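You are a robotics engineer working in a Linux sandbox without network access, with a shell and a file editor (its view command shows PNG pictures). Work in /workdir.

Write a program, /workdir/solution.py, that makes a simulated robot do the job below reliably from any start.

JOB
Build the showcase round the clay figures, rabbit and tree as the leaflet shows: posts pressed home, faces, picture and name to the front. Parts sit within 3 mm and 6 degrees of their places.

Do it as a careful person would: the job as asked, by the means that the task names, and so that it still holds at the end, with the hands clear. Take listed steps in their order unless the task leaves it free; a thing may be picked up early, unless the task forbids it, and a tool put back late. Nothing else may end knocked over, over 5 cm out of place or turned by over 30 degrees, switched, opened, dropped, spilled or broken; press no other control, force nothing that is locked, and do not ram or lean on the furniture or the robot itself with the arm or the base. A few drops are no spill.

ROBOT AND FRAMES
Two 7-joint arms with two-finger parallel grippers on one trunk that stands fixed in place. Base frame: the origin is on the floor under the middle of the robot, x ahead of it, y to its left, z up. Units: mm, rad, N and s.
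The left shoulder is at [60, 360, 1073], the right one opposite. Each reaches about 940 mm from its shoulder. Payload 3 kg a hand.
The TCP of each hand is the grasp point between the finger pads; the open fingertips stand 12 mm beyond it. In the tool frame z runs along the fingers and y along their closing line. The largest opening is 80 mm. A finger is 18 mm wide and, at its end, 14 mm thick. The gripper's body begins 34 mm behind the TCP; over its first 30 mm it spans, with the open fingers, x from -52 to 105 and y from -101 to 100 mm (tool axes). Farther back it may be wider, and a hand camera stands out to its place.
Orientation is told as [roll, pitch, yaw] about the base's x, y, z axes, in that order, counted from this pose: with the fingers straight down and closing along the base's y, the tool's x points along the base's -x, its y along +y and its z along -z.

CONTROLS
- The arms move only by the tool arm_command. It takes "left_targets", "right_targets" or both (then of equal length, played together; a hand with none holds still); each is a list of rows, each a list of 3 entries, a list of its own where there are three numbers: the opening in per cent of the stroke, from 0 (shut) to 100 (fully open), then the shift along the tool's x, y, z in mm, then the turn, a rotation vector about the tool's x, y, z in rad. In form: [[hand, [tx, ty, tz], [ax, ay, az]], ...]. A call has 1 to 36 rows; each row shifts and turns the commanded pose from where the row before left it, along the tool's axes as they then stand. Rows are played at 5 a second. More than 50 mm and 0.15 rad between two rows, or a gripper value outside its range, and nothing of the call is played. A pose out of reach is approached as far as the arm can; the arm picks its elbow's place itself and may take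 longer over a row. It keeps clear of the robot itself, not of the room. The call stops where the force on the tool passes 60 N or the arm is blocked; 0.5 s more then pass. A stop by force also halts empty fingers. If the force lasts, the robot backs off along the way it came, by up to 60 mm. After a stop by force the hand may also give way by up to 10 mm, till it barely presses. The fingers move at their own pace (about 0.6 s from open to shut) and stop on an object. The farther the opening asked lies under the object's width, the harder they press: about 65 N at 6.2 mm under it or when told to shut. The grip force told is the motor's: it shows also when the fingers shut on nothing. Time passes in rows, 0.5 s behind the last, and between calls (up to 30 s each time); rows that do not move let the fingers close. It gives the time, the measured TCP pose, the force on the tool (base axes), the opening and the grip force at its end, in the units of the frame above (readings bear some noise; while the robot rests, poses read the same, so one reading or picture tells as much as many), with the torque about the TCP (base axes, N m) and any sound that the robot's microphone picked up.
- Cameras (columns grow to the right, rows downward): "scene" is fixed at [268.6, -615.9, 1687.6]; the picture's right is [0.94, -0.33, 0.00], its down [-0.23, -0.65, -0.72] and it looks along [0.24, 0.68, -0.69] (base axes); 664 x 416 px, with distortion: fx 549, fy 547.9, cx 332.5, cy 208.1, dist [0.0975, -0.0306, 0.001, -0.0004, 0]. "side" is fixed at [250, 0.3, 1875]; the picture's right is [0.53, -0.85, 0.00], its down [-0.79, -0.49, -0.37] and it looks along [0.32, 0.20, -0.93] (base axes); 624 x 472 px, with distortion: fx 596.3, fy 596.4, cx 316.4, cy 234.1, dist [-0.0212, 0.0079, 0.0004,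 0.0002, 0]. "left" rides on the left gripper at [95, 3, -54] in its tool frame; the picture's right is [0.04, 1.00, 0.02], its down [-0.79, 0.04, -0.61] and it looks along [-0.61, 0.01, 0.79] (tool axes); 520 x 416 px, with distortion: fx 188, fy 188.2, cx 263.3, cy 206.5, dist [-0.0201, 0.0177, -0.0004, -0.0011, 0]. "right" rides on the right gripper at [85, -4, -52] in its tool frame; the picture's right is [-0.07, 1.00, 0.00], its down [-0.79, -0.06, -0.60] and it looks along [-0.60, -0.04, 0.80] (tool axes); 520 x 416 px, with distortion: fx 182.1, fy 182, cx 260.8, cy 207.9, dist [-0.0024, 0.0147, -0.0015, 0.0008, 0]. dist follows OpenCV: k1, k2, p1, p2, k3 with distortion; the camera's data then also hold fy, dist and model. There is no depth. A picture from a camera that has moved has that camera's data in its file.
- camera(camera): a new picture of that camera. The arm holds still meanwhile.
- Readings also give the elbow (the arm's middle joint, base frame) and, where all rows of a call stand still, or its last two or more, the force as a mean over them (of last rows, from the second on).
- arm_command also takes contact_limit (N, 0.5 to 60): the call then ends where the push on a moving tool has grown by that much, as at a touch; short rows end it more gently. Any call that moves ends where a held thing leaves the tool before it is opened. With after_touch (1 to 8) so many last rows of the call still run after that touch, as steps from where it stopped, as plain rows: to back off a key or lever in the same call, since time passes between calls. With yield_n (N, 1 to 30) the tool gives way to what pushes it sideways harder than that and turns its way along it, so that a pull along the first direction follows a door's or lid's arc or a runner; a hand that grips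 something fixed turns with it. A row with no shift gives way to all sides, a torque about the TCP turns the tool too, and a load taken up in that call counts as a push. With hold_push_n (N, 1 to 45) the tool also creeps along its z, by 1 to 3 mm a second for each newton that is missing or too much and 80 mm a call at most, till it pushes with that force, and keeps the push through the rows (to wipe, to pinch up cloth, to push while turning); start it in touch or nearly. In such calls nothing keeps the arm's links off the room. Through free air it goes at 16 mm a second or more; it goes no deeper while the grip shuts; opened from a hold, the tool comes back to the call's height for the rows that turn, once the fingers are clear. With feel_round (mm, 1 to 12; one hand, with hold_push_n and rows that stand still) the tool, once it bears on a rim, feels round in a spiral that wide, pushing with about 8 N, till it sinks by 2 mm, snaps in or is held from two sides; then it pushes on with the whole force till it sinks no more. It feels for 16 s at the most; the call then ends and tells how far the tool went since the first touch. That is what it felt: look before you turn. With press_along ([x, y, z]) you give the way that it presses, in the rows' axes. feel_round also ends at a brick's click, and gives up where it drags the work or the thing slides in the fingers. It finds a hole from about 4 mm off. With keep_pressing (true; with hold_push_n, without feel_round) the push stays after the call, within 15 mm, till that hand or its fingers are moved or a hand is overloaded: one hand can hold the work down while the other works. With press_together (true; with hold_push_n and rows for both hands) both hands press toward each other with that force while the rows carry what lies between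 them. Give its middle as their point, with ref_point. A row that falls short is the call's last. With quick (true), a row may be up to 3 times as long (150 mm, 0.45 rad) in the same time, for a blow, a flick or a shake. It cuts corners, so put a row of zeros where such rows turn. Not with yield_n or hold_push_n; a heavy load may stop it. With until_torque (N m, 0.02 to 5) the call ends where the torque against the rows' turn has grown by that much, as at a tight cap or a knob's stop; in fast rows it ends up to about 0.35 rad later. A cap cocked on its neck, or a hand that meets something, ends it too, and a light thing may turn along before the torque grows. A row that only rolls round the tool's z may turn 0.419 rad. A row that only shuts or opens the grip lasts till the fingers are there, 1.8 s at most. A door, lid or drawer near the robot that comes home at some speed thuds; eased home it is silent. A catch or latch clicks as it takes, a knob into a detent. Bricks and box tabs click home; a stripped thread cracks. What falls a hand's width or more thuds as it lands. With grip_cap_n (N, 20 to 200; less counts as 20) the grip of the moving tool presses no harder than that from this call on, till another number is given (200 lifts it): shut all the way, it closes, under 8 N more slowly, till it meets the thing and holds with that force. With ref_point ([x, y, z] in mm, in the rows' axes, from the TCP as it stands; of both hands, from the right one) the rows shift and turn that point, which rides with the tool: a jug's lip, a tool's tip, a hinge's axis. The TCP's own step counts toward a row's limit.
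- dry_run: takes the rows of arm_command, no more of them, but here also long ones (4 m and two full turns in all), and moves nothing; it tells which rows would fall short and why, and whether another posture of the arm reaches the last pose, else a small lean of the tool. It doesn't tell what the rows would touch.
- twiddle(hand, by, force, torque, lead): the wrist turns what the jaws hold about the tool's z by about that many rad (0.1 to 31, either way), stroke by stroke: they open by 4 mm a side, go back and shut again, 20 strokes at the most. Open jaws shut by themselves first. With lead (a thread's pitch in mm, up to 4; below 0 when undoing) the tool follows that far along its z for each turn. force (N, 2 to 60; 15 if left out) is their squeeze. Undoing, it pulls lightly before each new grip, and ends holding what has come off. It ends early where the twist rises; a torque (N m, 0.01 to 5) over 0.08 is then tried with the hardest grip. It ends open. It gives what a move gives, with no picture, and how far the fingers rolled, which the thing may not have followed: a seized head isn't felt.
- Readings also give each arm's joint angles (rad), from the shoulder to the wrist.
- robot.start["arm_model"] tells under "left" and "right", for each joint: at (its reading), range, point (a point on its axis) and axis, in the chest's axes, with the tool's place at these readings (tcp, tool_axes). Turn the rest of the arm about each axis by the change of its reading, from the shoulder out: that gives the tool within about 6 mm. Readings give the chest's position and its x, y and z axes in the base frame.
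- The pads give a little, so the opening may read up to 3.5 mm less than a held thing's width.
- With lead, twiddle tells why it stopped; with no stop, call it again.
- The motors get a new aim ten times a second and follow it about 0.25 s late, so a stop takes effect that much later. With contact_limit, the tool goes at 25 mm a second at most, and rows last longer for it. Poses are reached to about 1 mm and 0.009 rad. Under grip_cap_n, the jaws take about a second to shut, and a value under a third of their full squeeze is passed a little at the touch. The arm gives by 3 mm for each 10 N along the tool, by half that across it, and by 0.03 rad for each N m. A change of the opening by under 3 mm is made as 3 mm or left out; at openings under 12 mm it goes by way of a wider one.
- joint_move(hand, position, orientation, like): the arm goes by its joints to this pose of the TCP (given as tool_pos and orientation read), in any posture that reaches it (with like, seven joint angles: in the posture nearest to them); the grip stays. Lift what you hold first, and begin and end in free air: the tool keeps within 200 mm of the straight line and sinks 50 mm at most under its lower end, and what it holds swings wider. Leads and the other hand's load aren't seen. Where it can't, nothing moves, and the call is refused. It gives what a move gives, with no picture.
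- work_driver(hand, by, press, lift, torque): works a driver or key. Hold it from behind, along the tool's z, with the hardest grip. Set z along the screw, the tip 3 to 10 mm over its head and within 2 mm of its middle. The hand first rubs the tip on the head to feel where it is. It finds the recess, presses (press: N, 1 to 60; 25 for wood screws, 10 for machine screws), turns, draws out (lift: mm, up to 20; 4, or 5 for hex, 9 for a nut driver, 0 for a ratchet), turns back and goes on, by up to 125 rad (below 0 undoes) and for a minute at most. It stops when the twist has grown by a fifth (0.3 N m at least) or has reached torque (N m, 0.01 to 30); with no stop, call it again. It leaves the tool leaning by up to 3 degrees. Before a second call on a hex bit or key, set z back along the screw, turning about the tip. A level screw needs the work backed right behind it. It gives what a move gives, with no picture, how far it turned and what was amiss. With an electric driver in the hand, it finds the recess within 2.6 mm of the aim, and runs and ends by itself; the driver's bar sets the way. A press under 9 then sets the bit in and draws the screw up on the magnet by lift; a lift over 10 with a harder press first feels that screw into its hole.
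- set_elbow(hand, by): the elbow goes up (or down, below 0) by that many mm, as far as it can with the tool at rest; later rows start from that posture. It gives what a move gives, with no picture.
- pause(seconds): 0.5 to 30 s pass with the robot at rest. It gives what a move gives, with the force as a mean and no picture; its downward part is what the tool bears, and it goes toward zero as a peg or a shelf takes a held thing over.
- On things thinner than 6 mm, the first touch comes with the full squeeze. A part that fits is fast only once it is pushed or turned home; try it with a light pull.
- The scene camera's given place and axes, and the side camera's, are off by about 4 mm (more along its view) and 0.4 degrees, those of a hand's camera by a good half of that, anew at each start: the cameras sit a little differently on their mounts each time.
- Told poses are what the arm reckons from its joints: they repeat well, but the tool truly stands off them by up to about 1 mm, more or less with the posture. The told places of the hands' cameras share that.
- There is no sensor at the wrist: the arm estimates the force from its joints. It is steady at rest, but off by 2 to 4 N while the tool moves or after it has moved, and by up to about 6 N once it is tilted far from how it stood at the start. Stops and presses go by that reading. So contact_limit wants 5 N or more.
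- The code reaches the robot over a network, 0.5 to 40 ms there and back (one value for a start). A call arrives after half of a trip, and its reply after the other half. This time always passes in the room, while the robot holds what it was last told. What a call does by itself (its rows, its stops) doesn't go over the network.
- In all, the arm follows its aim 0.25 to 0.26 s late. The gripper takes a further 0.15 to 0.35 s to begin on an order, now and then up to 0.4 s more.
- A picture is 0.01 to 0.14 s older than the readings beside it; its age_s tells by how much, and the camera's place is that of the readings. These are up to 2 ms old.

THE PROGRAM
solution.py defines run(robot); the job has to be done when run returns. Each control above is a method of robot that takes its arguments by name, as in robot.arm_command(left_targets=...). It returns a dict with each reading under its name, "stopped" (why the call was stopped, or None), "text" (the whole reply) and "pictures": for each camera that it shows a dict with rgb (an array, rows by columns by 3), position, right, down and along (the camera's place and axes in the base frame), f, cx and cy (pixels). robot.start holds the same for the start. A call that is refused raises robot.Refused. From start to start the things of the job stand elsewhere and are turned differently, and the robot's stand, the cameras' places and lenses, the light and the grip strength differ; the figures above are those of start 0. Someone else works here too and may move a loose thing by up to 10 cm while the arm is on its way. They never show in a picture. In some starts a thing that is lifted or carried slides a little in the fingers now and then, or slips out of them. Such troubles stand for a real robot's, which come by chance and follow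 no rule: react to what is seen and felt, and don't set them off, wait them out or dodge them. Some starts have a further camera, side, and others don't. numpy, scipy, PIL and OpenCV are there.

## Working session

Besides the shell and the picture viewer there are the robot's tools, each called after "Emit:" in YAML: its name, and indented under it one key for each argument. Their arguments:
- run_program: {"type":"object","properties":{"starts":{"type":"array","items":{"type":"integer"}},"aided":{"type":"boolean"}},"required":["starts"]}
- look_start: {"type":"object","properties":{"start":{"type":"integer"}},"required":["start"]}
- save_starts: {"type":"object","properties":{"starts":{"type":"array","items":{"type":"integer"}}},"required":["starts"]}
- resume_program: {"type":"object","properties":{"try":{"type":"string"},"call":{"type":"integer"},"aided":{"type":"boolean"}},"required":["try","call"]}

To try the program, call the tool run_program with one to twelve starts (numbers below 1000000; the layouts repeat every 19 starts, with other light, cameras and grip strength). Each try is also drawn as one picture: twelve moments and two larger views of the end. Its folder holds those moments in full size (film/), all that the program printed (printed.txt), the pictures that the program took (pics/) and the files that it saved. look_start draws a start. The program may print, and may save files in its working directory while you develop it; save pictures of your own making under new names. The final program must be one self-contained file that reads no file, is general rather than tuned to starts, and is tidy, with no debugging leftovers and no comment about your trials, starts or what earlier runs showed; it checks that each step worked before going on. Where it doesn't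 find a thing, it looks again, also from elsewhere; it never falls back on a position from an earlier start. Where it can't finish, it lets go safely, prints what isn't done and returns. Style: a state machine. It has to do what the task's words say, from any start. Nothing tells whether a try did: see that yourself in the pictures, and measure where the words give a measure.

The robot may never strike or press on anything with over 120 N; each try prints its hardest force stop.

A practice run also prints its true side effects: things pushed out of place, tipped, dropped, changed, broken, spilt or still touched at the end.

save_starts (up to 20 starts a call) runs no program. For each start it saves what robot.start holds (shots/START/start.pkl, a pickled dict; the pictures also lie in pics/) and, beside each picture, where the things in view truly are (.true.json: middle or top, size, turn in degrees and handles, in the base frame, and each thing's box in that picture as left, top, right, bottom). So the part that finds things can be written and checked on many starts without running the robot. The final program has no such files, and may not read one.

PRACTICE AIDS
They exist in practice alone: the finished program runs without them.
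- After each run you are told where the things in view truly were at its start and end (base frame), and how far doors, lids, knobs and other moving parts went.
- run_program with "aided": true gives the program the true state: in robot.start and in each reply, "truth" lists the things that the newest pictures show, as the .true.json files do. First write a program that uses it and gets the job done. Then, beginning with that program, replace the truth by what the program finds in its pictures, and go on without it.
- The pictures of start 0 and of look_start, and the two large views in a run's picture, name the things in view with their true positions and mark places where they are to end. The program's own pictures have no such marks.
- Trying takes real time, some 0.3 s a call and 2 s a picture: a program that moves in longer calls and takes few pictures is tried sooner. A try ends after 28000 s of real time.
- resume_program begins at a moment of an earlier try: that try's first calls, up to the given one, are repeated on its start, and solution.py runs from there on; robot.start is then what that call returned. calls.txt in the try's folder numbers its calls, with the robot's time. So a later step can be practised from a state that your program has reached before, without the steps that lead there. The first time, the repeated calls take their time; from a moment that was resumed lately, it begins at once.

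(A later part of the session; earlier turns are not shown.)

Emit:
run_program:
  starts: [0]
  aided: true

```text
start 0: the program ran to its end; ended at 54 s after 47 calls; force stops 0; side effects: none; picture: runs/002_start0/film.png
truly, at the start (base frame, mm): pink clay figure middle [745.0, 222.0, 792.0], turned 80.0 degrees; purple clay figure middle [510.0, 313.0, 792.0], turned -126.0 degrees; green clay tree middle [503.0, 264.0, 795.0], turned 67.0 degrees; white clay rabbit middle [473.0, 389.0, 777.0], turned 163.0 degrees; painted blue backdrop middle [649.0, 359.0, 805.0], turned -77.0 degrees; wide clear pane middle [693.0, 370.0, 805.0], turned -77.0 degrees; narrow clear pane middle [604.0, 349.0, 805.0], turned -77.0 degrees; narrow clear pane middle [560.0, 338.0, 805.0], turned -77.0 degrees; showcase lid middle [606.0, -63.0, 775.0], turned -159.0 degrees; gold name plate middle [725.0, -38.0, 768.0], turned 103.0 degrees; grooved corner post middle [768.0, 45.0, 816.0], turned 6.0 degrees; grooved corner post middle [778.0, -1.0, 816.0], turned -82.0 degrees; grooved corner post middle [789.0, -46.0, 816.0], turned 103.0 degrees; grooved corner post middle [800.0, -91.0, 816.0], turned 103.0 degrees; apple doll arm middle [621.0, 588.0, 760.0], turned -77.0 degrees; oblong showcase plinth middle [603.0, 146.0, 763.0], turned -77.0 degrees
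truly, at the end (base frame, mm): pink clay figure middle [745.0, 222.0, 792.0], turned 80.0 degrees; purple clay figure middle [510.0, 313.0, 792.0], turned -126.0 degrees; green clay tree middle [503.0, 264.0, 795.0], turned 67.0 degrees; white clay rabbit middle [473.0, 389.0, 777.0], turned 163.0 degrees; painted blue backdrop middle [649.0, 359.0, 805.0], turned -77.0 degrees; wide clear pane middle [693.0, 370.0, 805.0], turned -77.0 degrees; narrow clear pane middle [604.0, 349.0, 805.0], turned -77.0 degrees; narrow clear pane middle [560.0, 338.0, 805.0], turned -77.0 degrees; showcase lid middle [606.0, -63.0, 775.0], turned -159.0 degrees; gold name plate middle [725.0, -38.0, 768.0], turned 103.0 degrees; grooved corner post middle [768.0, 45.0, 816.0], turned 6.0 degrees; grooved corner post middle [778.0, -1.0, 816.0], turned -82.0 degrees; grooved corner post middle [789.0, -46.0, 816.0], turned 103.0 degrees; grooved corner post middle [800.0, -91.0, 816.0], turned 103.0 degrees; oblong showcase plinth middle [603.0, 146.0, 763.0], turned -77.0 degrees; showcase work board middle [634.0, 148.0, 754.0], turned -77.0 degrees
 0.878]
right t=24.8 go [ 8.235e+02 -2.000e-01  9.542e+02] err [ 0.7 -0.7 -0.5] [-0.002  0.001  0.004] F [ 0.5 -2.2  0.1] open 80.1 0.1 q [0.262, 0.869, 0.25, 1.278, -0.609, 0.476, 0.606]
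right t=26.2 go [796.2 118.  954.2] err [0.2 0.  0.4] [ 0.004  0.001 -0.006] F [ 0.4 -2.4 -0.6] open 80.1 0.0 q [0.48, 1.03, 0.206, 0.969, -0.602, 0.646, 0.709]
right t=27.9 go [768.9 236.2 954.2] err [ 12.7 -57.4  -0.8] [-0.001 -0.002 -0.003] F [-0.2 -0.5  1.4] open 80.1 0.0 q [0.689, 1.272, -0.04, 0.52, -0.298, 0.822, 0.607]
right t=29.3 go [759.9 140.7 863.2] err [-0.3  0.3  0.8] [ 0.    -0.004 -0.   ] F [-0.1 -2.3  1. ] open 80.1 0.1 q [0.695, 1.084, -0.101, 1.096, -0.384, 0.44, 0.752]
right t=31.0 go [ 710.6  129.3 1004.8] err [  9.8   1.4 -28.2] [ 0.031 -0.114  0.   ] F [ 0.2 -0.4 -1.4] open 80.1 0.1 q [0.628, 1.182, 0.077, 0.461, -0.117, 1.391, 0.44]
right t=35.2 go [ 450 -400 1050] err [ 1.4 -0.8  1.3] [ 0.    -0.005  0.005] F [ 0.9  0.8 -0.9] open 80.1 0.1 q [0.225, -0.476, -0.316, 2.587, -0.168, 1.012, 0.026]
left t=36.8 go [617.8 351.7 913.8] err [ 0.1 -0.   0.1] [-0.     0.002  0.   ] F [0.2 1.8 0.2] open 80.1 0.2 q [-0.087, 0.251, 0.103, 2.183, -0.04, 0.712, 0.271]
left t=37.7 go [686.7 367.7 883.4] err [0.4 0.7 0.1] [-0.     0.002  0.   ] F [0.4 1.8 1.1] open 80.1 0.1 q [-0.093, 0.478, 0.084, 1.916, -0.056, 0.75, 0.25]
left t=39.3 go [519.2 329.  883.4] err [-0.9 -0.2 -0.8] [-0.001 -0.004  0.   ] F [-0.8  0.7  0.5] open 80.1 0.0 q [-0.054, 0.082, 0.12, 2.539, -0.021, 0.517, 0.311]
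left t=41.9 go [509.4 326.7 878.4] err [ 0.4 -0.3  0.3] [ 0.007 -0.001  0.001] F [-0.5 -0.1  1.5] open 80.1 0.0 q [0.024, 0.073, 0.049, 2.564, -0.024, 0.503, 1.522]
left t=46.6 go [509.4 326.7 878.4] err [ 0.7 -0.3  0.3] [-0.003  0.001 -0.001] F [ 0.5 -0.8  0.4] open 80.1 0.0 q [-0.098, 0.075, 0.168, 2.564, -0.023, 0.504, -0.885]
left t=48.2 go [474.9 386.2 843. ] err [-0.3 -0.  -0.2] [ 0.002 -0.003 -0.005] F [-0.8  0.8  0.2] open 80.1 0.0 q [-0.213, 0.101, 0.141, 2.679, -0.044, 0.36, -1.607]
left t=49.2 go [474.9 386.2 913.8] err [-0.3  0.3 -0.5] [0.001 0.003 0.008] F [-0.9  0.4 -1.2] open 80.1 0.0 q [-0.206, -0.11, 0.147, 2.667, 0.026, 0.586, -1.417]
left t=50.5 go [627.6 354.  883.4] err [ 0.7 -0.5  1.5] [-0.     0.002 -0.001] F [-1.4 -0.3  0.4] open 80.1 0.0 q [-0.148, 0.335, 0.159, 2.152, -0.084, 0.663, -1.276]
left t=53.9 go [ 558.7  338.1 1004.8] err [-0.8  0.1 -1. ] [-0.002 -0.002 -0.002] F [ 0.5 -0.8 -0.6] open 80.1 0.0 q [-0.038, -0.065, 0.082, 2.33, 0.009, 0.873, 0.264]
```

```bash
cd /workdir; ls runs/002_start0 runs/002_start0/pics | head -120; cut -c1-400 runs/002_start0/printed.txt | head -70; head -20 runs/002_start0/calls.txt | cut -c1-200
```

```text
runs/002_start0:
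calls.txt
film
film.png
log.pkl
pics
printed.txt
solution.py

runs/002_start0/pics:
000_left.json
000_left.png
000_right.json
000_right.png
000_scene.json
000_scene.png
000_side.json
000_side.png
002_right.json
002_right.png
005_right.json
005_right.png
007_right.json
007_right.png
010_right.json
010_right.png
013_right.json
013_right.png
015_right.json
015_right.png
017_right.json
017_right.png
021_right.json
021_right.png
023_right.json
023_right.png
027_right.json
027_right.png
029_right.json
029_right.png
031_right.json
031_right.png
034_right.json
034_right.png
039_left.json
039_left.png
041_left.json
041_left.png
043_left.json
043_left.png
046_left.json
046_left.png
048_left.json
048_left.png
051_left.json
051_left.png
054_left.json
054_left.png
[{'name': 'pink clay figure', 'centre': [745.0, 222.0, 792.0], 'size': [30.0, 30.0, 80.0], 'yaw': 80.0, 'tilt': 0, 'foot_top_z': [752.0, 833.0]}, {'name': 'purple clay figure', 'centre': [510.0, 313.0, 792.0], 'size': [30.0, 30.0, 80.0], 'yaw': -126.0, 'tilt': 0, 'foot_top_z': [752.0, 833.0]}, {'name': 'green clay tree', 'centre': [503.0, 264.0, 795.0], 'size': [40.0, 40.0, 85.0], 'yaw': 67.0, 'ti
right t=3.4 go [ 649.6  -55.9 1004.8] err [0.1 0.4 1. ] [-0.001  0.004 -0.002] F [ 0.  -0.3 -0.7] open 80.1 0.1 q [0.126, 0.442, 0.41, 1.67, -0.192, 1.073, 0.368]
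time: 3.4
left_tool_pos: [451.6, 394.3, 995.5]
left_orientation: [0.0, 0.002, 0.002]
left_contact_force: [-0.7, 0.8, 0.3]
left_torque: [-0.1, -0.04, 0.0]
left_opening: 80.1
left_grip_force: 0.1
left_joint angles: [-0.131, -0.363, 0.044, 2.667, 0.021, 0.84, -0.101]
left_elbow: [25.1, 352.1, 1398.0]
right_tool_pos: [649.7, -55.5, 1005.7]
right_orientation: [0.0, 0.004, 0.225]
right_contact_force: [0.0, -0.3, -0.7]
right_torque: [0.03, 0.06, 0.16]
right_opening: 80.1
right_grip_force: 0.1
right_joint angles: [0.126, 0.442, 0.41, 1.67, -0.192, 1.073, 0.368]
right_elbow: [257.9, -302.1, 1325.8]
right joints allow a turn about the tool's z of: [1.745, -4.363]
chest position: [-0.2, -0.0, 1073.1]
chest axes: [[1.0, 0.0, 0.0002], [0.0, 1.0, 0.0001], [-0.0002, -0.0001, 1.0]]
dict_keys(['stopped', 'text', 'time', 'left_tool_pos', 'left_orientation', 'left_contact_force', 'left_torque', 'left_opening', 'left_grip_force', 'left_joint angles', 'left_elbow', 'right_tool_pos', 'right_orientation', 'right_contact_force', 'right_torque', 'right_opening', 'right_grip_force', 'right_joint angles', 'right_elbow', "right joints allow a turn about the tool's z of", 'chest position
taken
right t=5.1 go [782.6 -25.2 898.6] err [ 0.3 -0.3 -0.6] [-0.002  0.002 -0.002] F [ 0.1 -0.2 -2. ] open 80.1 0.2 q [0.297, 1.108, 0.302, 0.792, -0.283, 1.272, 0.295]
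right t=6.2 go [806.7   5.2 898.6] err [-20.9 -27.1   0.7] [ 0.062 -0.267  0.003] F [ 0.  -0.6 -1.2] open 80.1 0.0 q [0.346, 1.244, 0.29, 0.527, -0.272, 1.415, 0.262]
right t=7.5 go [708.7 -42.3 913.8] err [-0.5 -0.2 -0.8] [-0.002 -0.003  0.002] F [ 1.8 -0.1 -2. ] open 80.1 0.0 q [0.162, 0.74, 0.387, 1.442, -0.309, 1.018, 0.393]
right t=8.7 go [708.7 -42.3 812.7] err [0.4 1.3 1.3] [0.005 0.001 0.002] F [-0.5 -0.3 -1.4] open 80.1 0.1 q [0.194, 0.901, 0.339, 1.428, -0.342, 0.871, 0.405]
right t=10.6 go [708.7 -42.3 827.8] err [-0.  -0.7 -0.5] [ 0.001  0.001 -0.008] F [-1.1 -1.1  0.1] open 80.1 0.0 q [0.576, 0.763, -0.215, 1.819, -0.735, -0.017, 0.984]
right t=12.2 go [669.3 -51.4 832.9] err [-0.2 -0.1 -0.4] [-0.001  0.005  0.   ] F [ 0.4  1.3 -1.5] open 80.1 0.1 q [0.138, 0.757, 0.382, 1.648, -0.36, 0.812, 0.45]
right t=14.8 go [531.4 -83.2 812.7] err [ 0.5 -0.8 -0.4] [-0.004 -0.002  0.002] F [ 0.9 -0.9  0.4] open 80.1 0.0 q [1.271, 0.695, -0.895, 2.306, -1.15, -0.358, 1.614]
right t=17.1 go [587.9 -13.1 913.8] err [-0.5  0.4  0.6] [0. 0. 0.] F [-0.2  0.3 -1.2] open 80.1 0.0 q [0.147, 0.482, 0.473, 1.888, -0.286, 0.838, 0.539]
right t=19.4 go [662.1 159.6 863.2] err [-0.1 -0.6  1.1] [ 0.    -0.002  0.   ] F [ 0.1  0.1 -1.9] open 80.1 0.1 q [0.536, 1.141, 0.37, 0.84, -0.36, 1.208, 0.6]
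right t=21.4 go [631.8 111.1 802.6] err [-0.5  0.4 -0.5] [ 0.    -0.002  0.   ] F [-0.4 -0.7 -1.7] open 80.1 0.0 q [0.414, 0.993, 0.386, 1.306, -0.408, 0.918, 0.661]
right t=23.0 go [631.8 111.1 954.2] err [0.6 0.3 0.5] [ 0.001  0.002 -0.001] F [ 0.4 -1.2 -0.5] open 80.1 0.1 q [0.457, 0.586, 0.288, 1.665, -0.583, 0.618, 0.878]
right t=24.8 go [ 8.235e+02 -2.000e-01  9.542e+02] err [ 0.7 -0.7 -0.5] [-0.002  0.001  0.004] F [ 0.5 -2.2  0.1] open 80.1 0.1 q [0.262, 0.869, 0.25, 1.278, -0.609, 0.476, 0.606]
right t=26.2 go [796.2 118.  954.2] err [0.2 0.  0.4] [ 0.004  0.001 -0.006] F [ 0.4 -2.4 -0.6] open 80.1 0.0 q [0.48, 1.03, 0.206, 0.969, -0.602, 0.646, 0.709]
right t=27.9 go [768.9 236.2 954.2] err [ 12.7 -57.4  -0.8] [-0.001 -0.002 -0.003] F [-0.2 -0.5  1.4] open 80.1 0.0 q [0.689, 1.272, -0.04, 0.52, -0.298, 0.822, 0.607]
right t=29.3 go [759.9 140.7 863.2] err [-0.3  0.3  0.8] [ 0.    -0.004 -0.   ] F [-0.1 -2.3  1. ] open 80.1 0.1 q [0.695, 1.084, -0.101, 1.096, -0.384, 0.44, 0.752]
right t=31.0 go [ 710.6  129.3 1004.8] err [  9.8   1.4 -28.2] [ 0.031 -0.114  0.   ] F [ 0.2 -0.4 -1.4] open 80.1 0.1 q [0.628, 1.182, 0.077, 0.461, -0.117, 1.391, 0.44]
right t=35.2 go [ 450 -400 1050] err [ 1.4 -0.8  1.3] [ 0.    -0.005  0.005] F [ 0.9  0.8 -0.9] open 80.1 0.1 q [0.225, -0.476, -0.316, 2.587, -0.168, 1.012, 0.026]
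left t=36.8 go [617.8 351.7 913.8] err [ 0.1 -0.   0.1] [-0.     0.002  0.   ] F [0.2 1.8 0.2] open 80.1 0.2 q [-0.087, 0.251, 0.103, 2.183, -0.04, 0.712, 0.271]
left t=37.7 go [686.7 367.7 883.4] err [0.4 0.7 0.1] [-0.     0.002  0.   ] F [0.4 1.8 1.1] open 80.1 0.1 q [-0.093, 0.478, 0.084, 1.916, -0.056, 0.75, 0.25]
left t=39.3 go [519.2 329.  883.4] err [-0.9 -0.2 -0.8] [-0.001 -0.004  0.   ] F [-0.8  0.7  0.5] open 80.1 0.0 q [-0.054, 0.082, 0.12, 2.539, -0.021, 0.517, 0.311]
left t=41.9 go [509.4 326.7 878.4] err [ 0.4 -0.3  0.3] [ 0.007 -0.001  0.001] F [-0.5 -0.1  1.5] open 80.1 0.0 q [0.024, 0.073, 0.049, 2.564, -0.024, 0.503, 1.522]
left t=46.6 go [509.4 326.7 878.4] err [ 0.7 -0.3  0.3] [-0.003  0.001 -0.001] F [ 0.5 -0.8  0.4] open 80.1 0.0 q [-0.098, 0.075, 0.168, 2.564, -0.023, 0.504, -0.885]
left t=48.2 go [474.9 386.2 843. ] err [-0.3 -0.  -0.2] [ 0.002 -0.003 -0.005] F [-0.8  0.8  0.2] open 80.1 0.0 q [-0.213, 0.101, 0.141, 2.679, -0.044, 0.36, -1.607]
left t=49.2 go [474.9 386.2 913.8] err [-0.3  0.3 -0.5] [0.001 0.003 0.008] F [-0.9  0.4 -1.2] open 80.1 0.0 q [-0.206, -0.11, 0.147, 2.667, 0.026, 0.586, -1.417]
left t=50.5 go [627.6 354.  883.4] err [ 0.7 -0.5  1.5] [-0.     0.002 -0.001] F [-1.4 -0.3  0.4] open 80.1 0.0 q [-0.148, 0.335, 0.159, 2.152, -0.084, 0.663, -1.276]
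left t=53.9 go [ 558.7  338.1 1004.8] err [-0.8  0.1 -1. ] [-0.002 -0.002 -0.002] F [ 0.5 -0.8 -0.6] open 80.1 0.0 q [-0.038, -0.065, 0.082, 2.33, 0.009, 0.873, 0.264]
1 3.4 s arm_command
2 3.4 s camera
3 5.1 s arm_command
4 5.1 s camera
5 6.2 s arm_command
6 6.2 s camera
7 7.5 s arm_command
8 8.7 s arm_command
9 8.7 s camera
10 10.6 s arm_command
11 10.6 s camera
12 12.2 s arm_command
13 12.2 s camera
14 14.8 s arm_command
15 14.9 s camera
16 17.1 s arm_command
17 19.4 s arm_command
18 19.4 s camera
19 21.4 s arm_command
20 21.5 s camera
```

View /workdir/runs/002_start0/film.png

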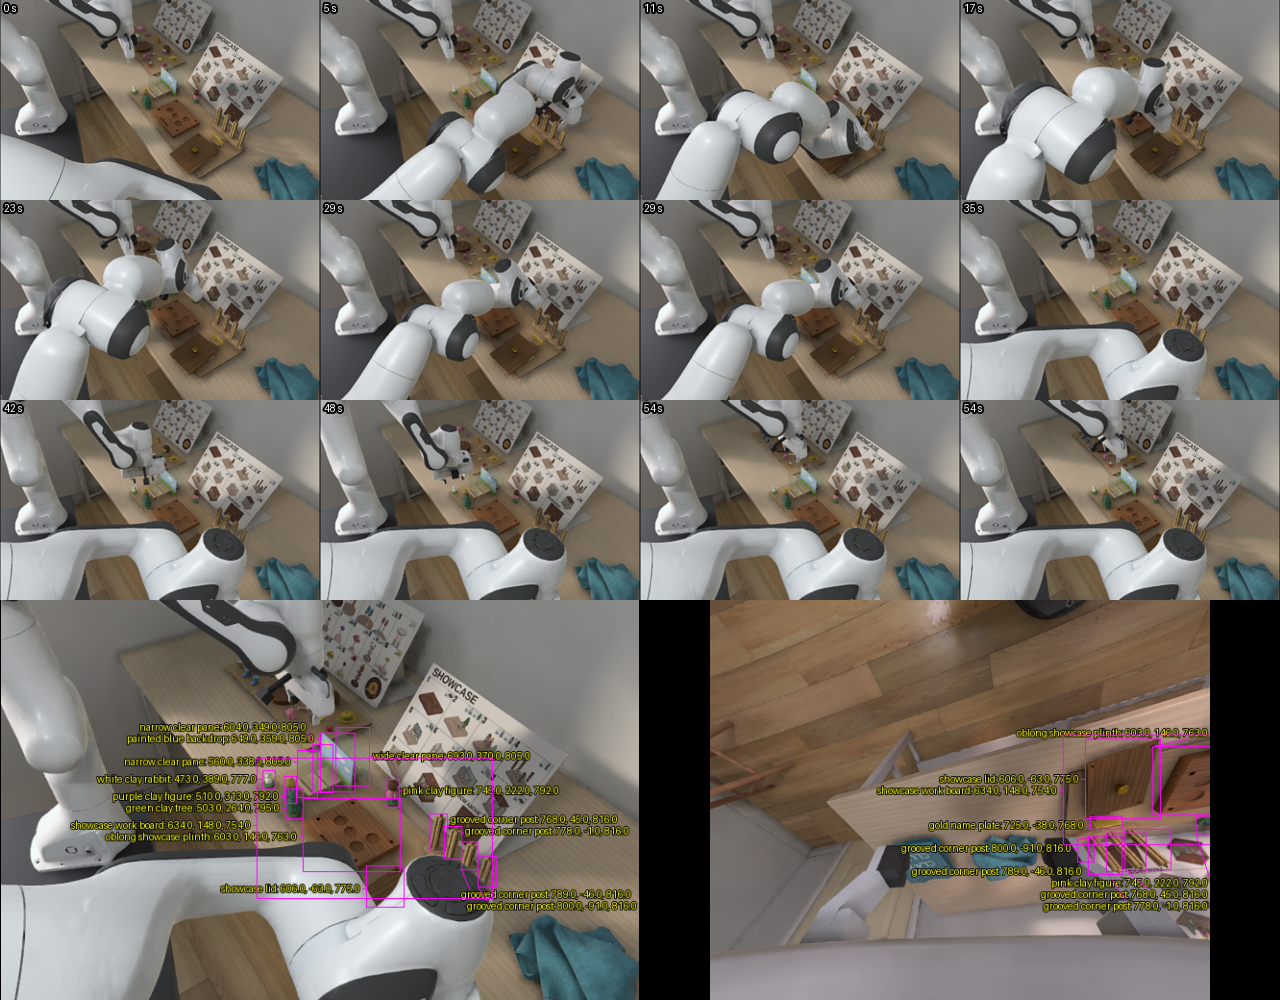

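```bash
cd /workdir; cat > mont.py <<'E'
import sys
from PIL import Image, ImageDraw
def mont(files,out,cols=2,scale=2,crop=None,rot=True):
    ims=[]
    for f in files:
        im=Image.open(f).convert('RGB')
        if rot and im.size==(520,416): im=im.rotate(180)
        if crop: im=im.crop(crop)
        im=im.resize((int(im.width*scale),int(im.height*scale)),Image.BICUBIC)
        ImageDraw.Draw(im).text((3,3),f.split('/')[-1],fill=(255,0,0))
        ims.append(im)
    w=max(i.width for i in ims);h=max(i.height for i in ims)
    W=Image.new('RGB',(w*cols,h*((len(ims)+cols-1)//cols)))
    for i,im in enumerate(ims): W.paste(im,(w*(i%cols),h*(i//cols)))
    W.save(out)
if __name__=='__main__':
    crop=None if sys.argv[4]=='-' else tuple(map(int,sys.argv[4].split(',')))
    mont(sys.argv[5:],sys.argv[1],int(sys.argv[2]),float(sys.argv[3]),crop)
E
P=runs/002_start0/pics; python3 mont.py v/a.png 2 1.8 0,60,520,416 $P/027_right.png $P/029_right.png $P/031_right.png $P/034_right.png;  python3 mont.py v/b.png 2 1.8 0,60,520,416 $P/005_right.png $P/010_right.png $P/013_right.png $P/015_right.png $P/017_right.png $P/023_right.png
```

```text
(no output)
```

View /workdir/v/a.png

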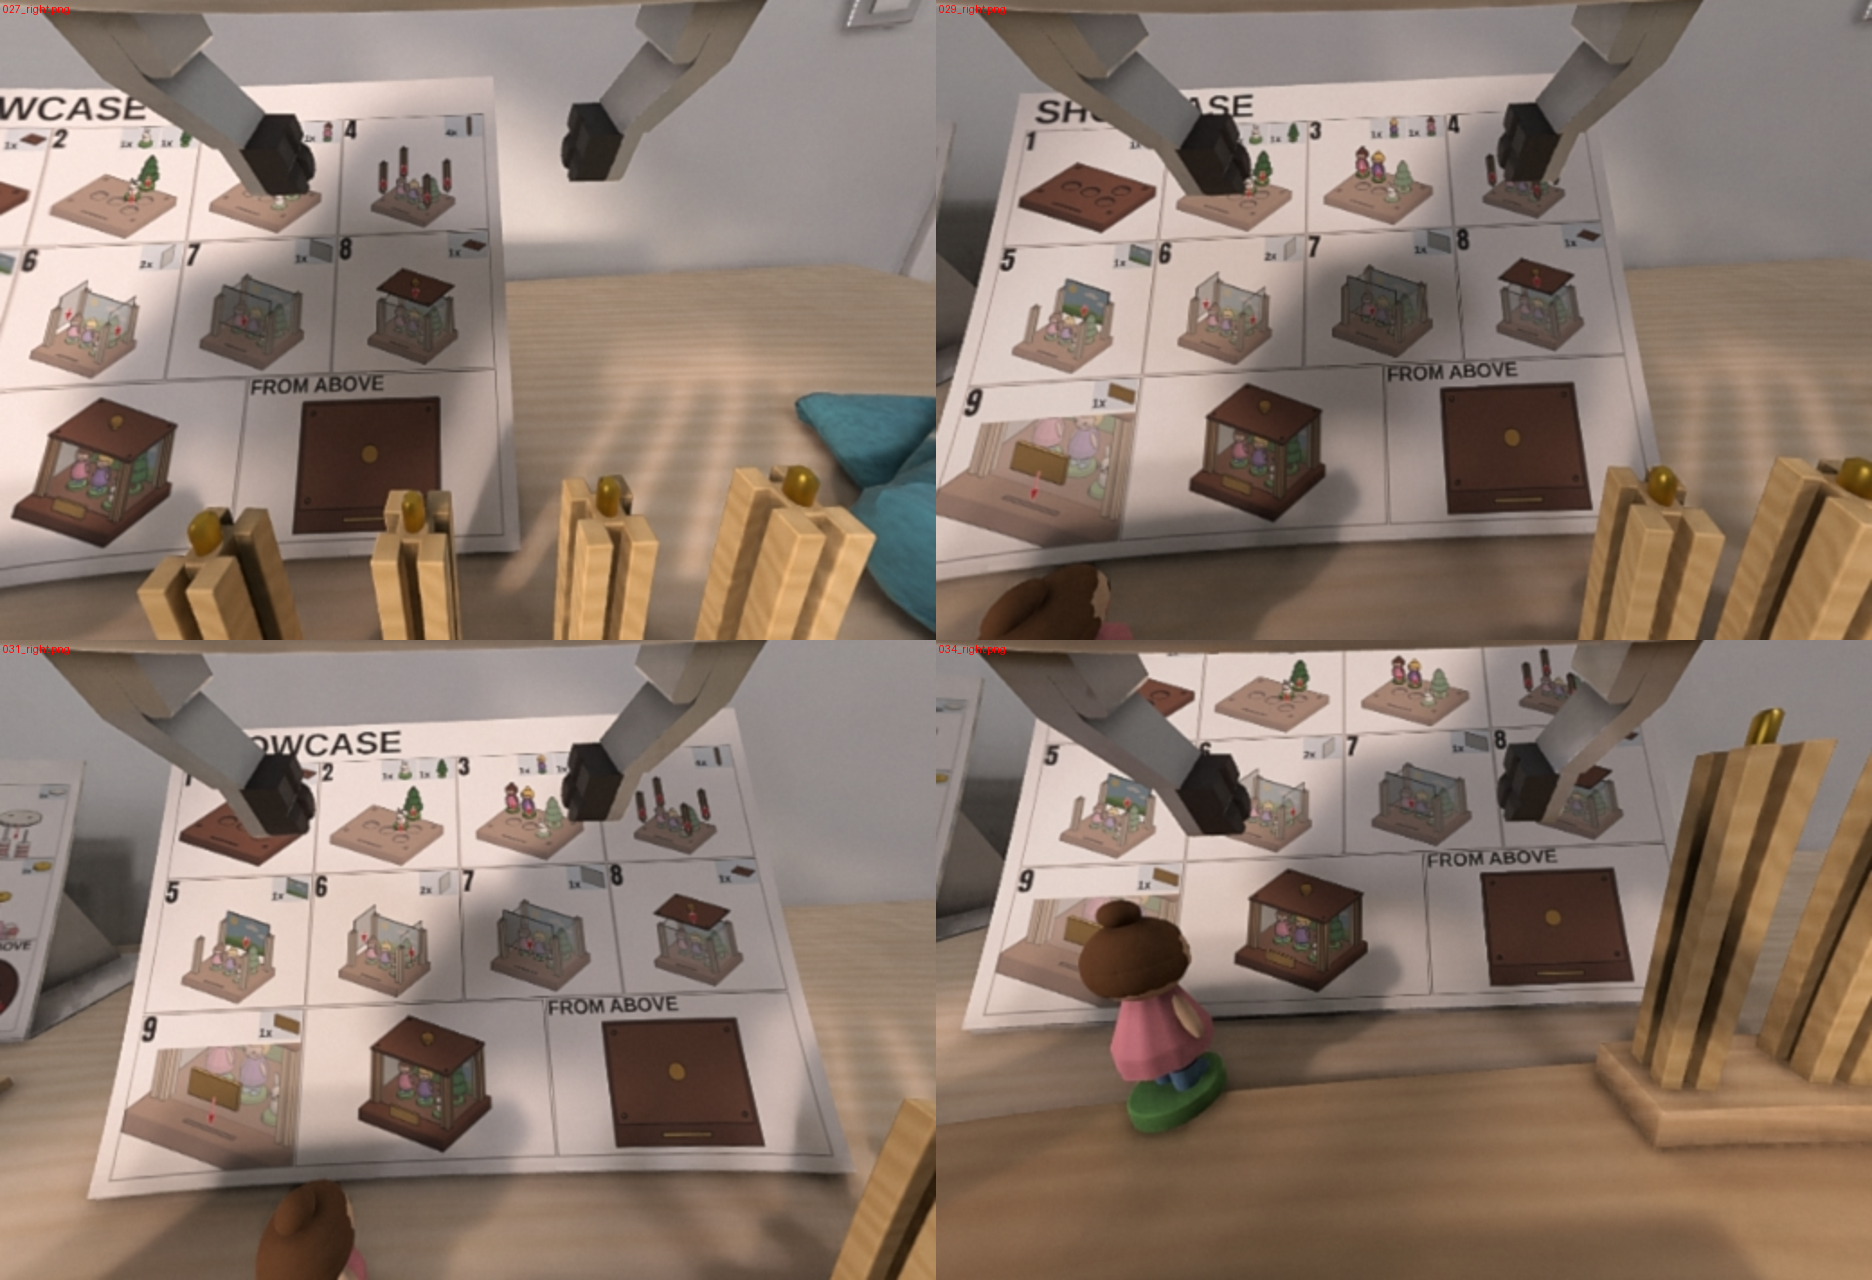

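View /workdir/v/b.png

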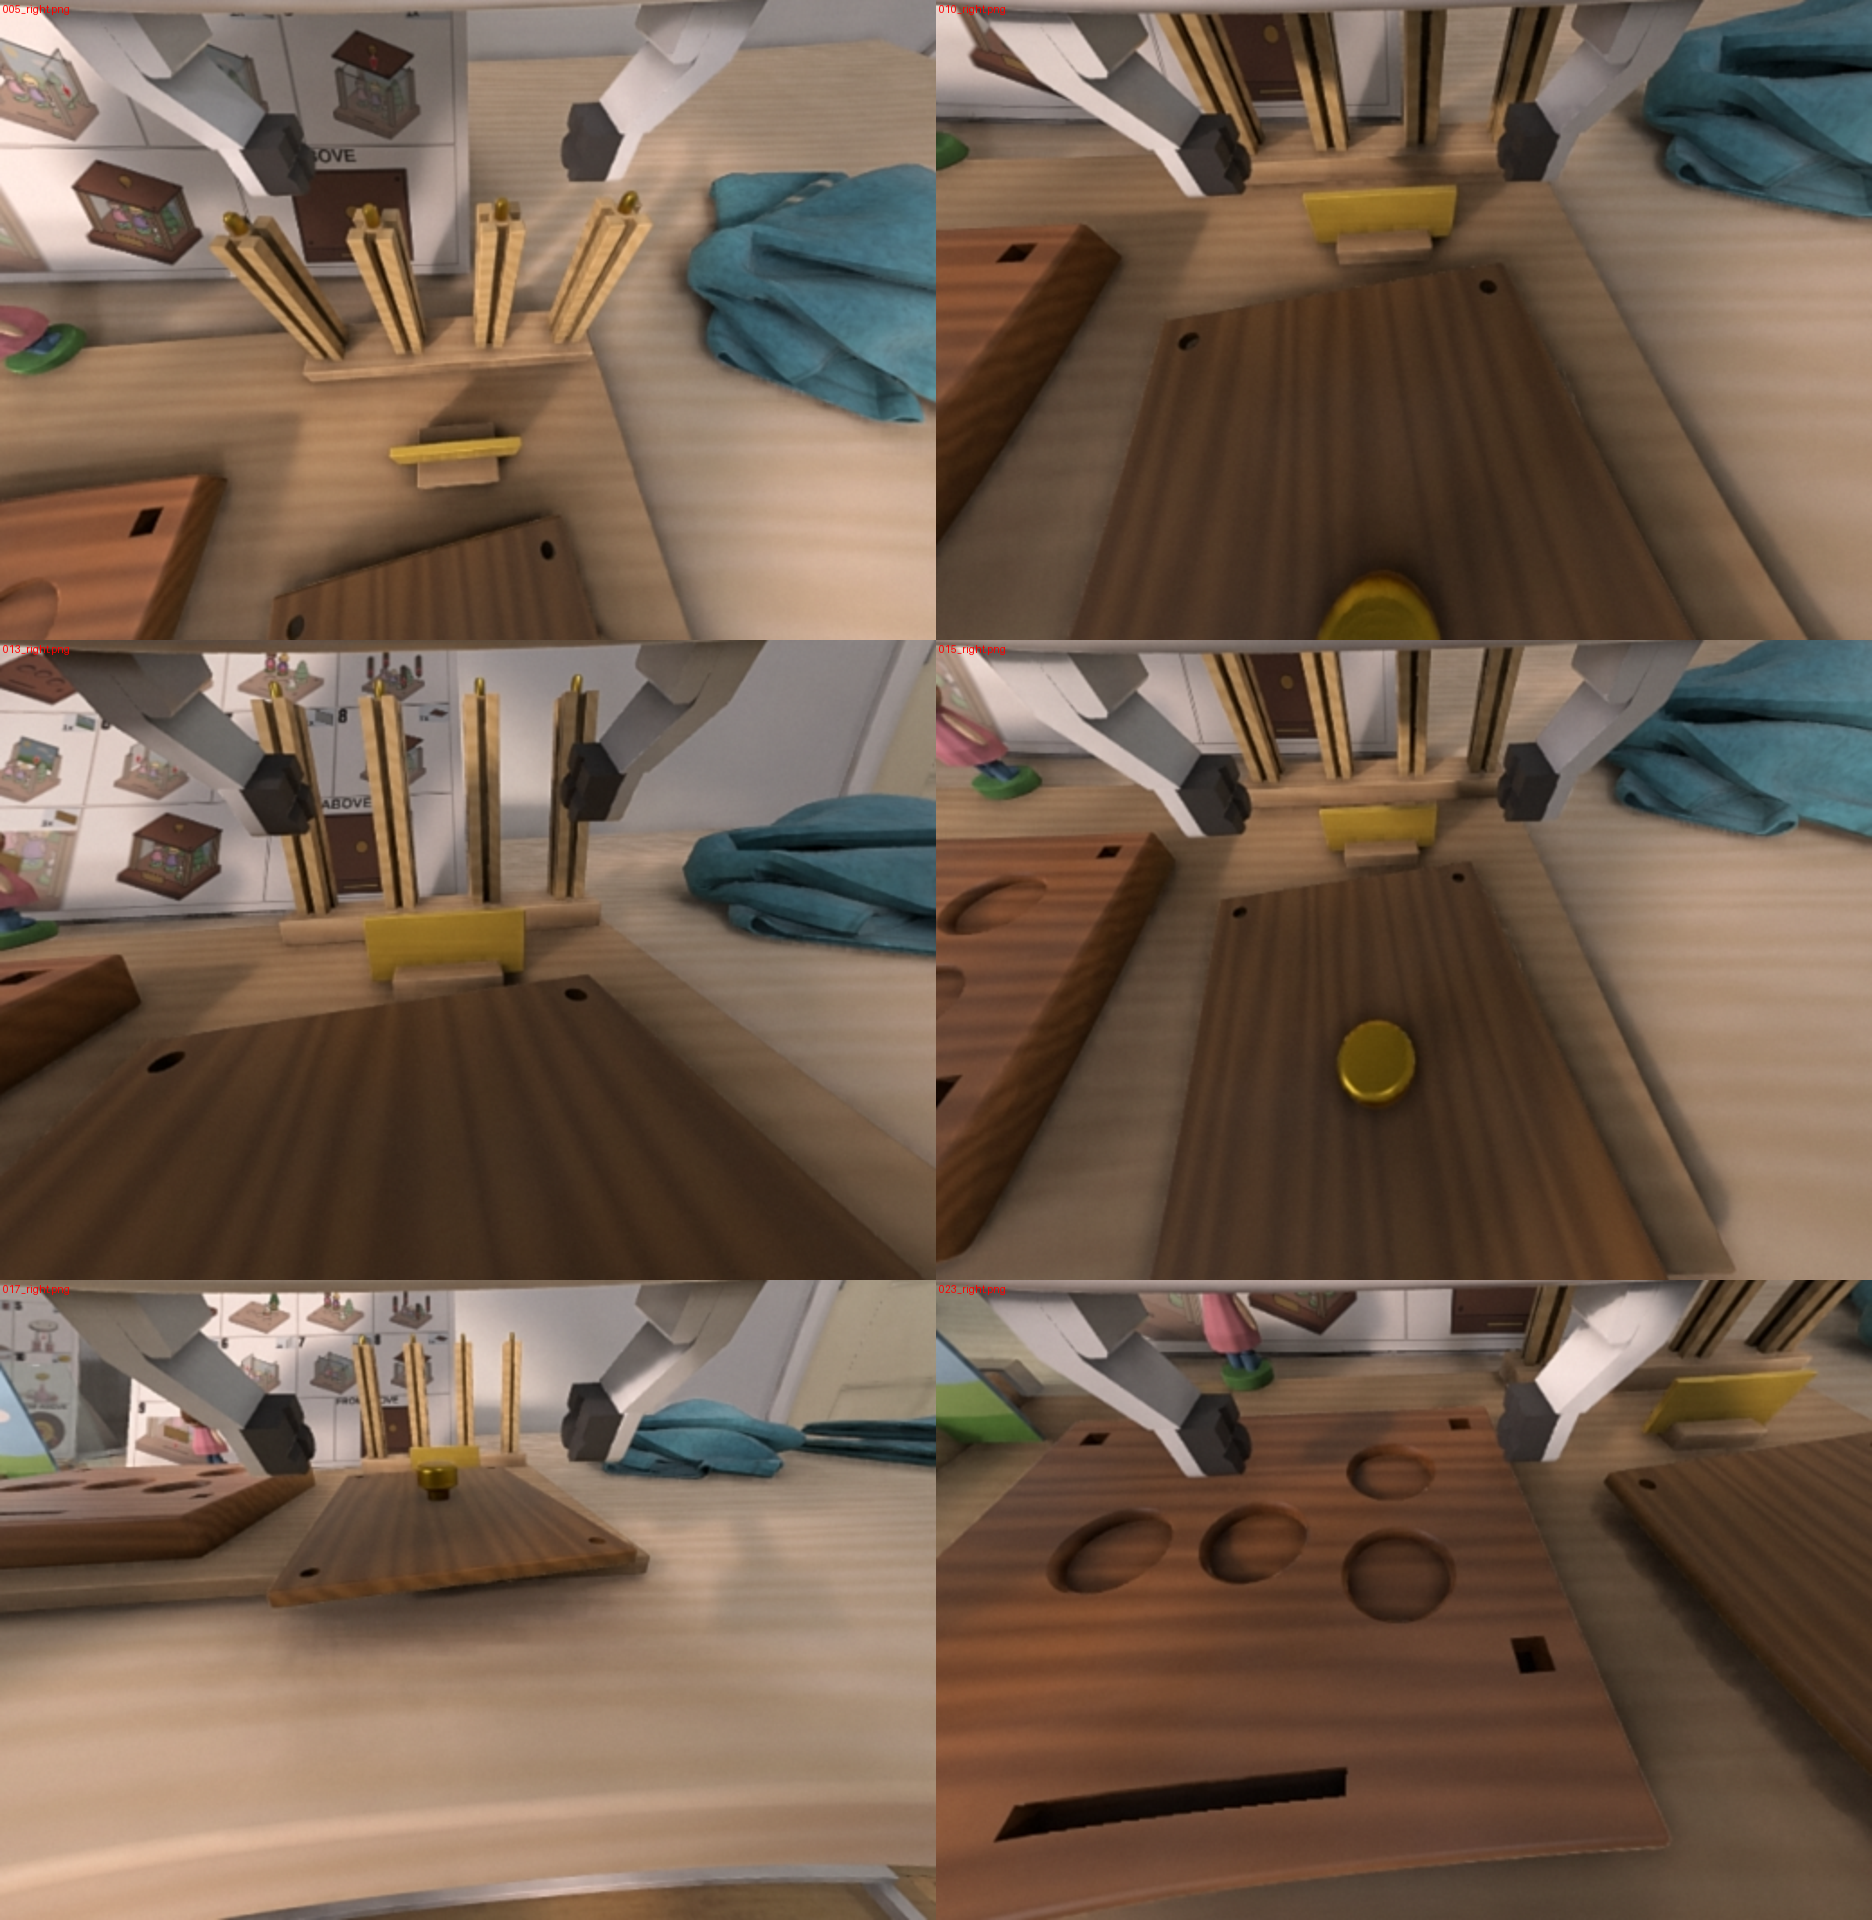

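```bash
cd /workdir; P=runs/002_start0/pics; python3 mont.py v/a.png 2 1.8 0,60,520,416 $P/039_left.png $P/041_left.png $P/043_left.png $P/046_left.png $P/051_left.png $P/054_left.png
```

```text
(no output)
```

View /workdir/v/a.png

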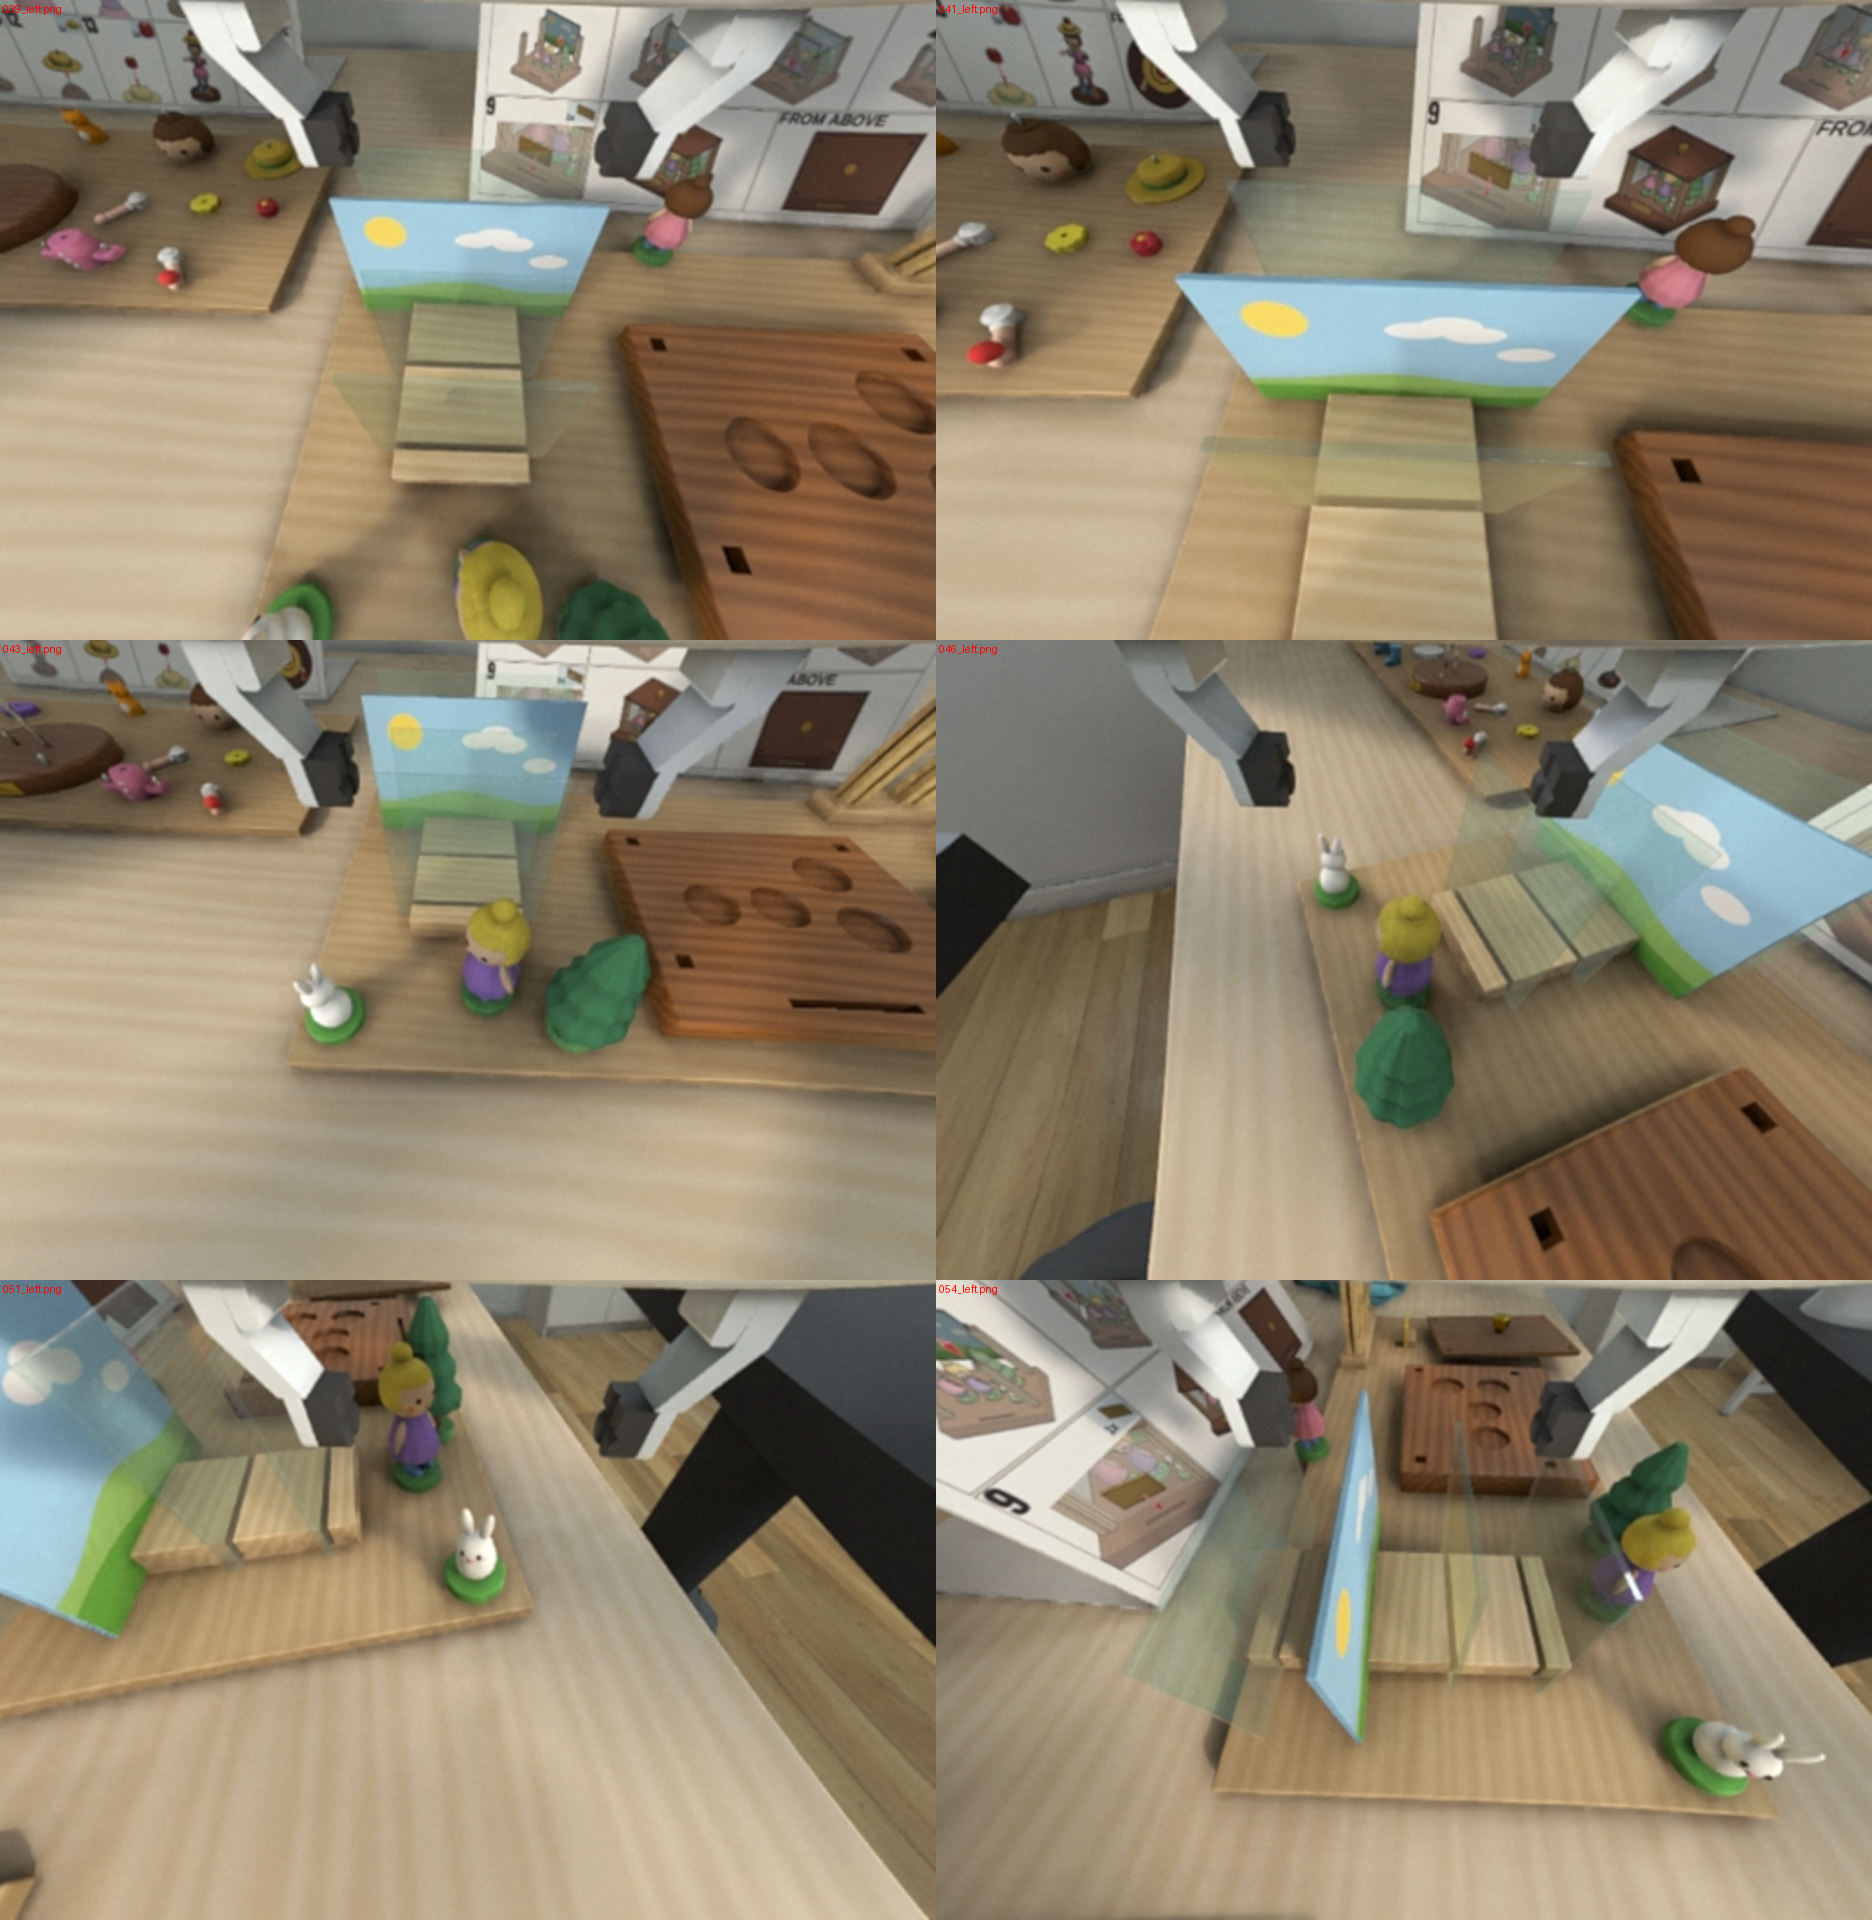

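Emit:
save_starts:
  starts: [19,20,23,31,38,50,1000,5003,70001,123456]

```text
shots/19: start.pkl, pics/000_scene.true.json, pics/000_right.true.json, pics/000_left.true.json, pics/000_side.true.json
shots/20: start.pkl, pics/000_scene.true.json, pics/000_right.true.json, pics/000_left.true.json, pics/000_side.true.json
shots/23: start.pkl, pics/000_scene.true.json, pics/000_right.true.json, pics/000_left.true.json, pics/000_side.true.json
shots/31: start.pkl, pics/000_scene.true.json, pics/000_right.true.json, pics/000_left.true.json, pics/000_side.true.json
shots/38: start.pkl, pics/000_scene.true.json, pics/000_right.true.json, pics/000_left.true.json, pics/000_side.true.json
shots/50: start.pkl, pics/000_scene.true.json, pics/000_right.true.json, pics/000_left.true.json, pics/000_side.true.json
shots/1000: start.pkl, pics/000_scene.true.json, pics/000_right.true.json, pics/000_left.true.json, pics/000_side.true.json
shots/5003: start.pkl, pics/000_scene.true.json, pics/000_right.true.json, pics/000_left.true.json, pics/000_side.true.json
shots/70001: start.pkl, pics/000_scene.true.json, pics/000_right.true.json, pics/000_left.true.json, pics/000_side.true.json
shots/123456: start.pkl, pics/000_scene.true.json, pics/000_right.true.json, pics/000_left.true.json, pics/000_side.true.json
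```

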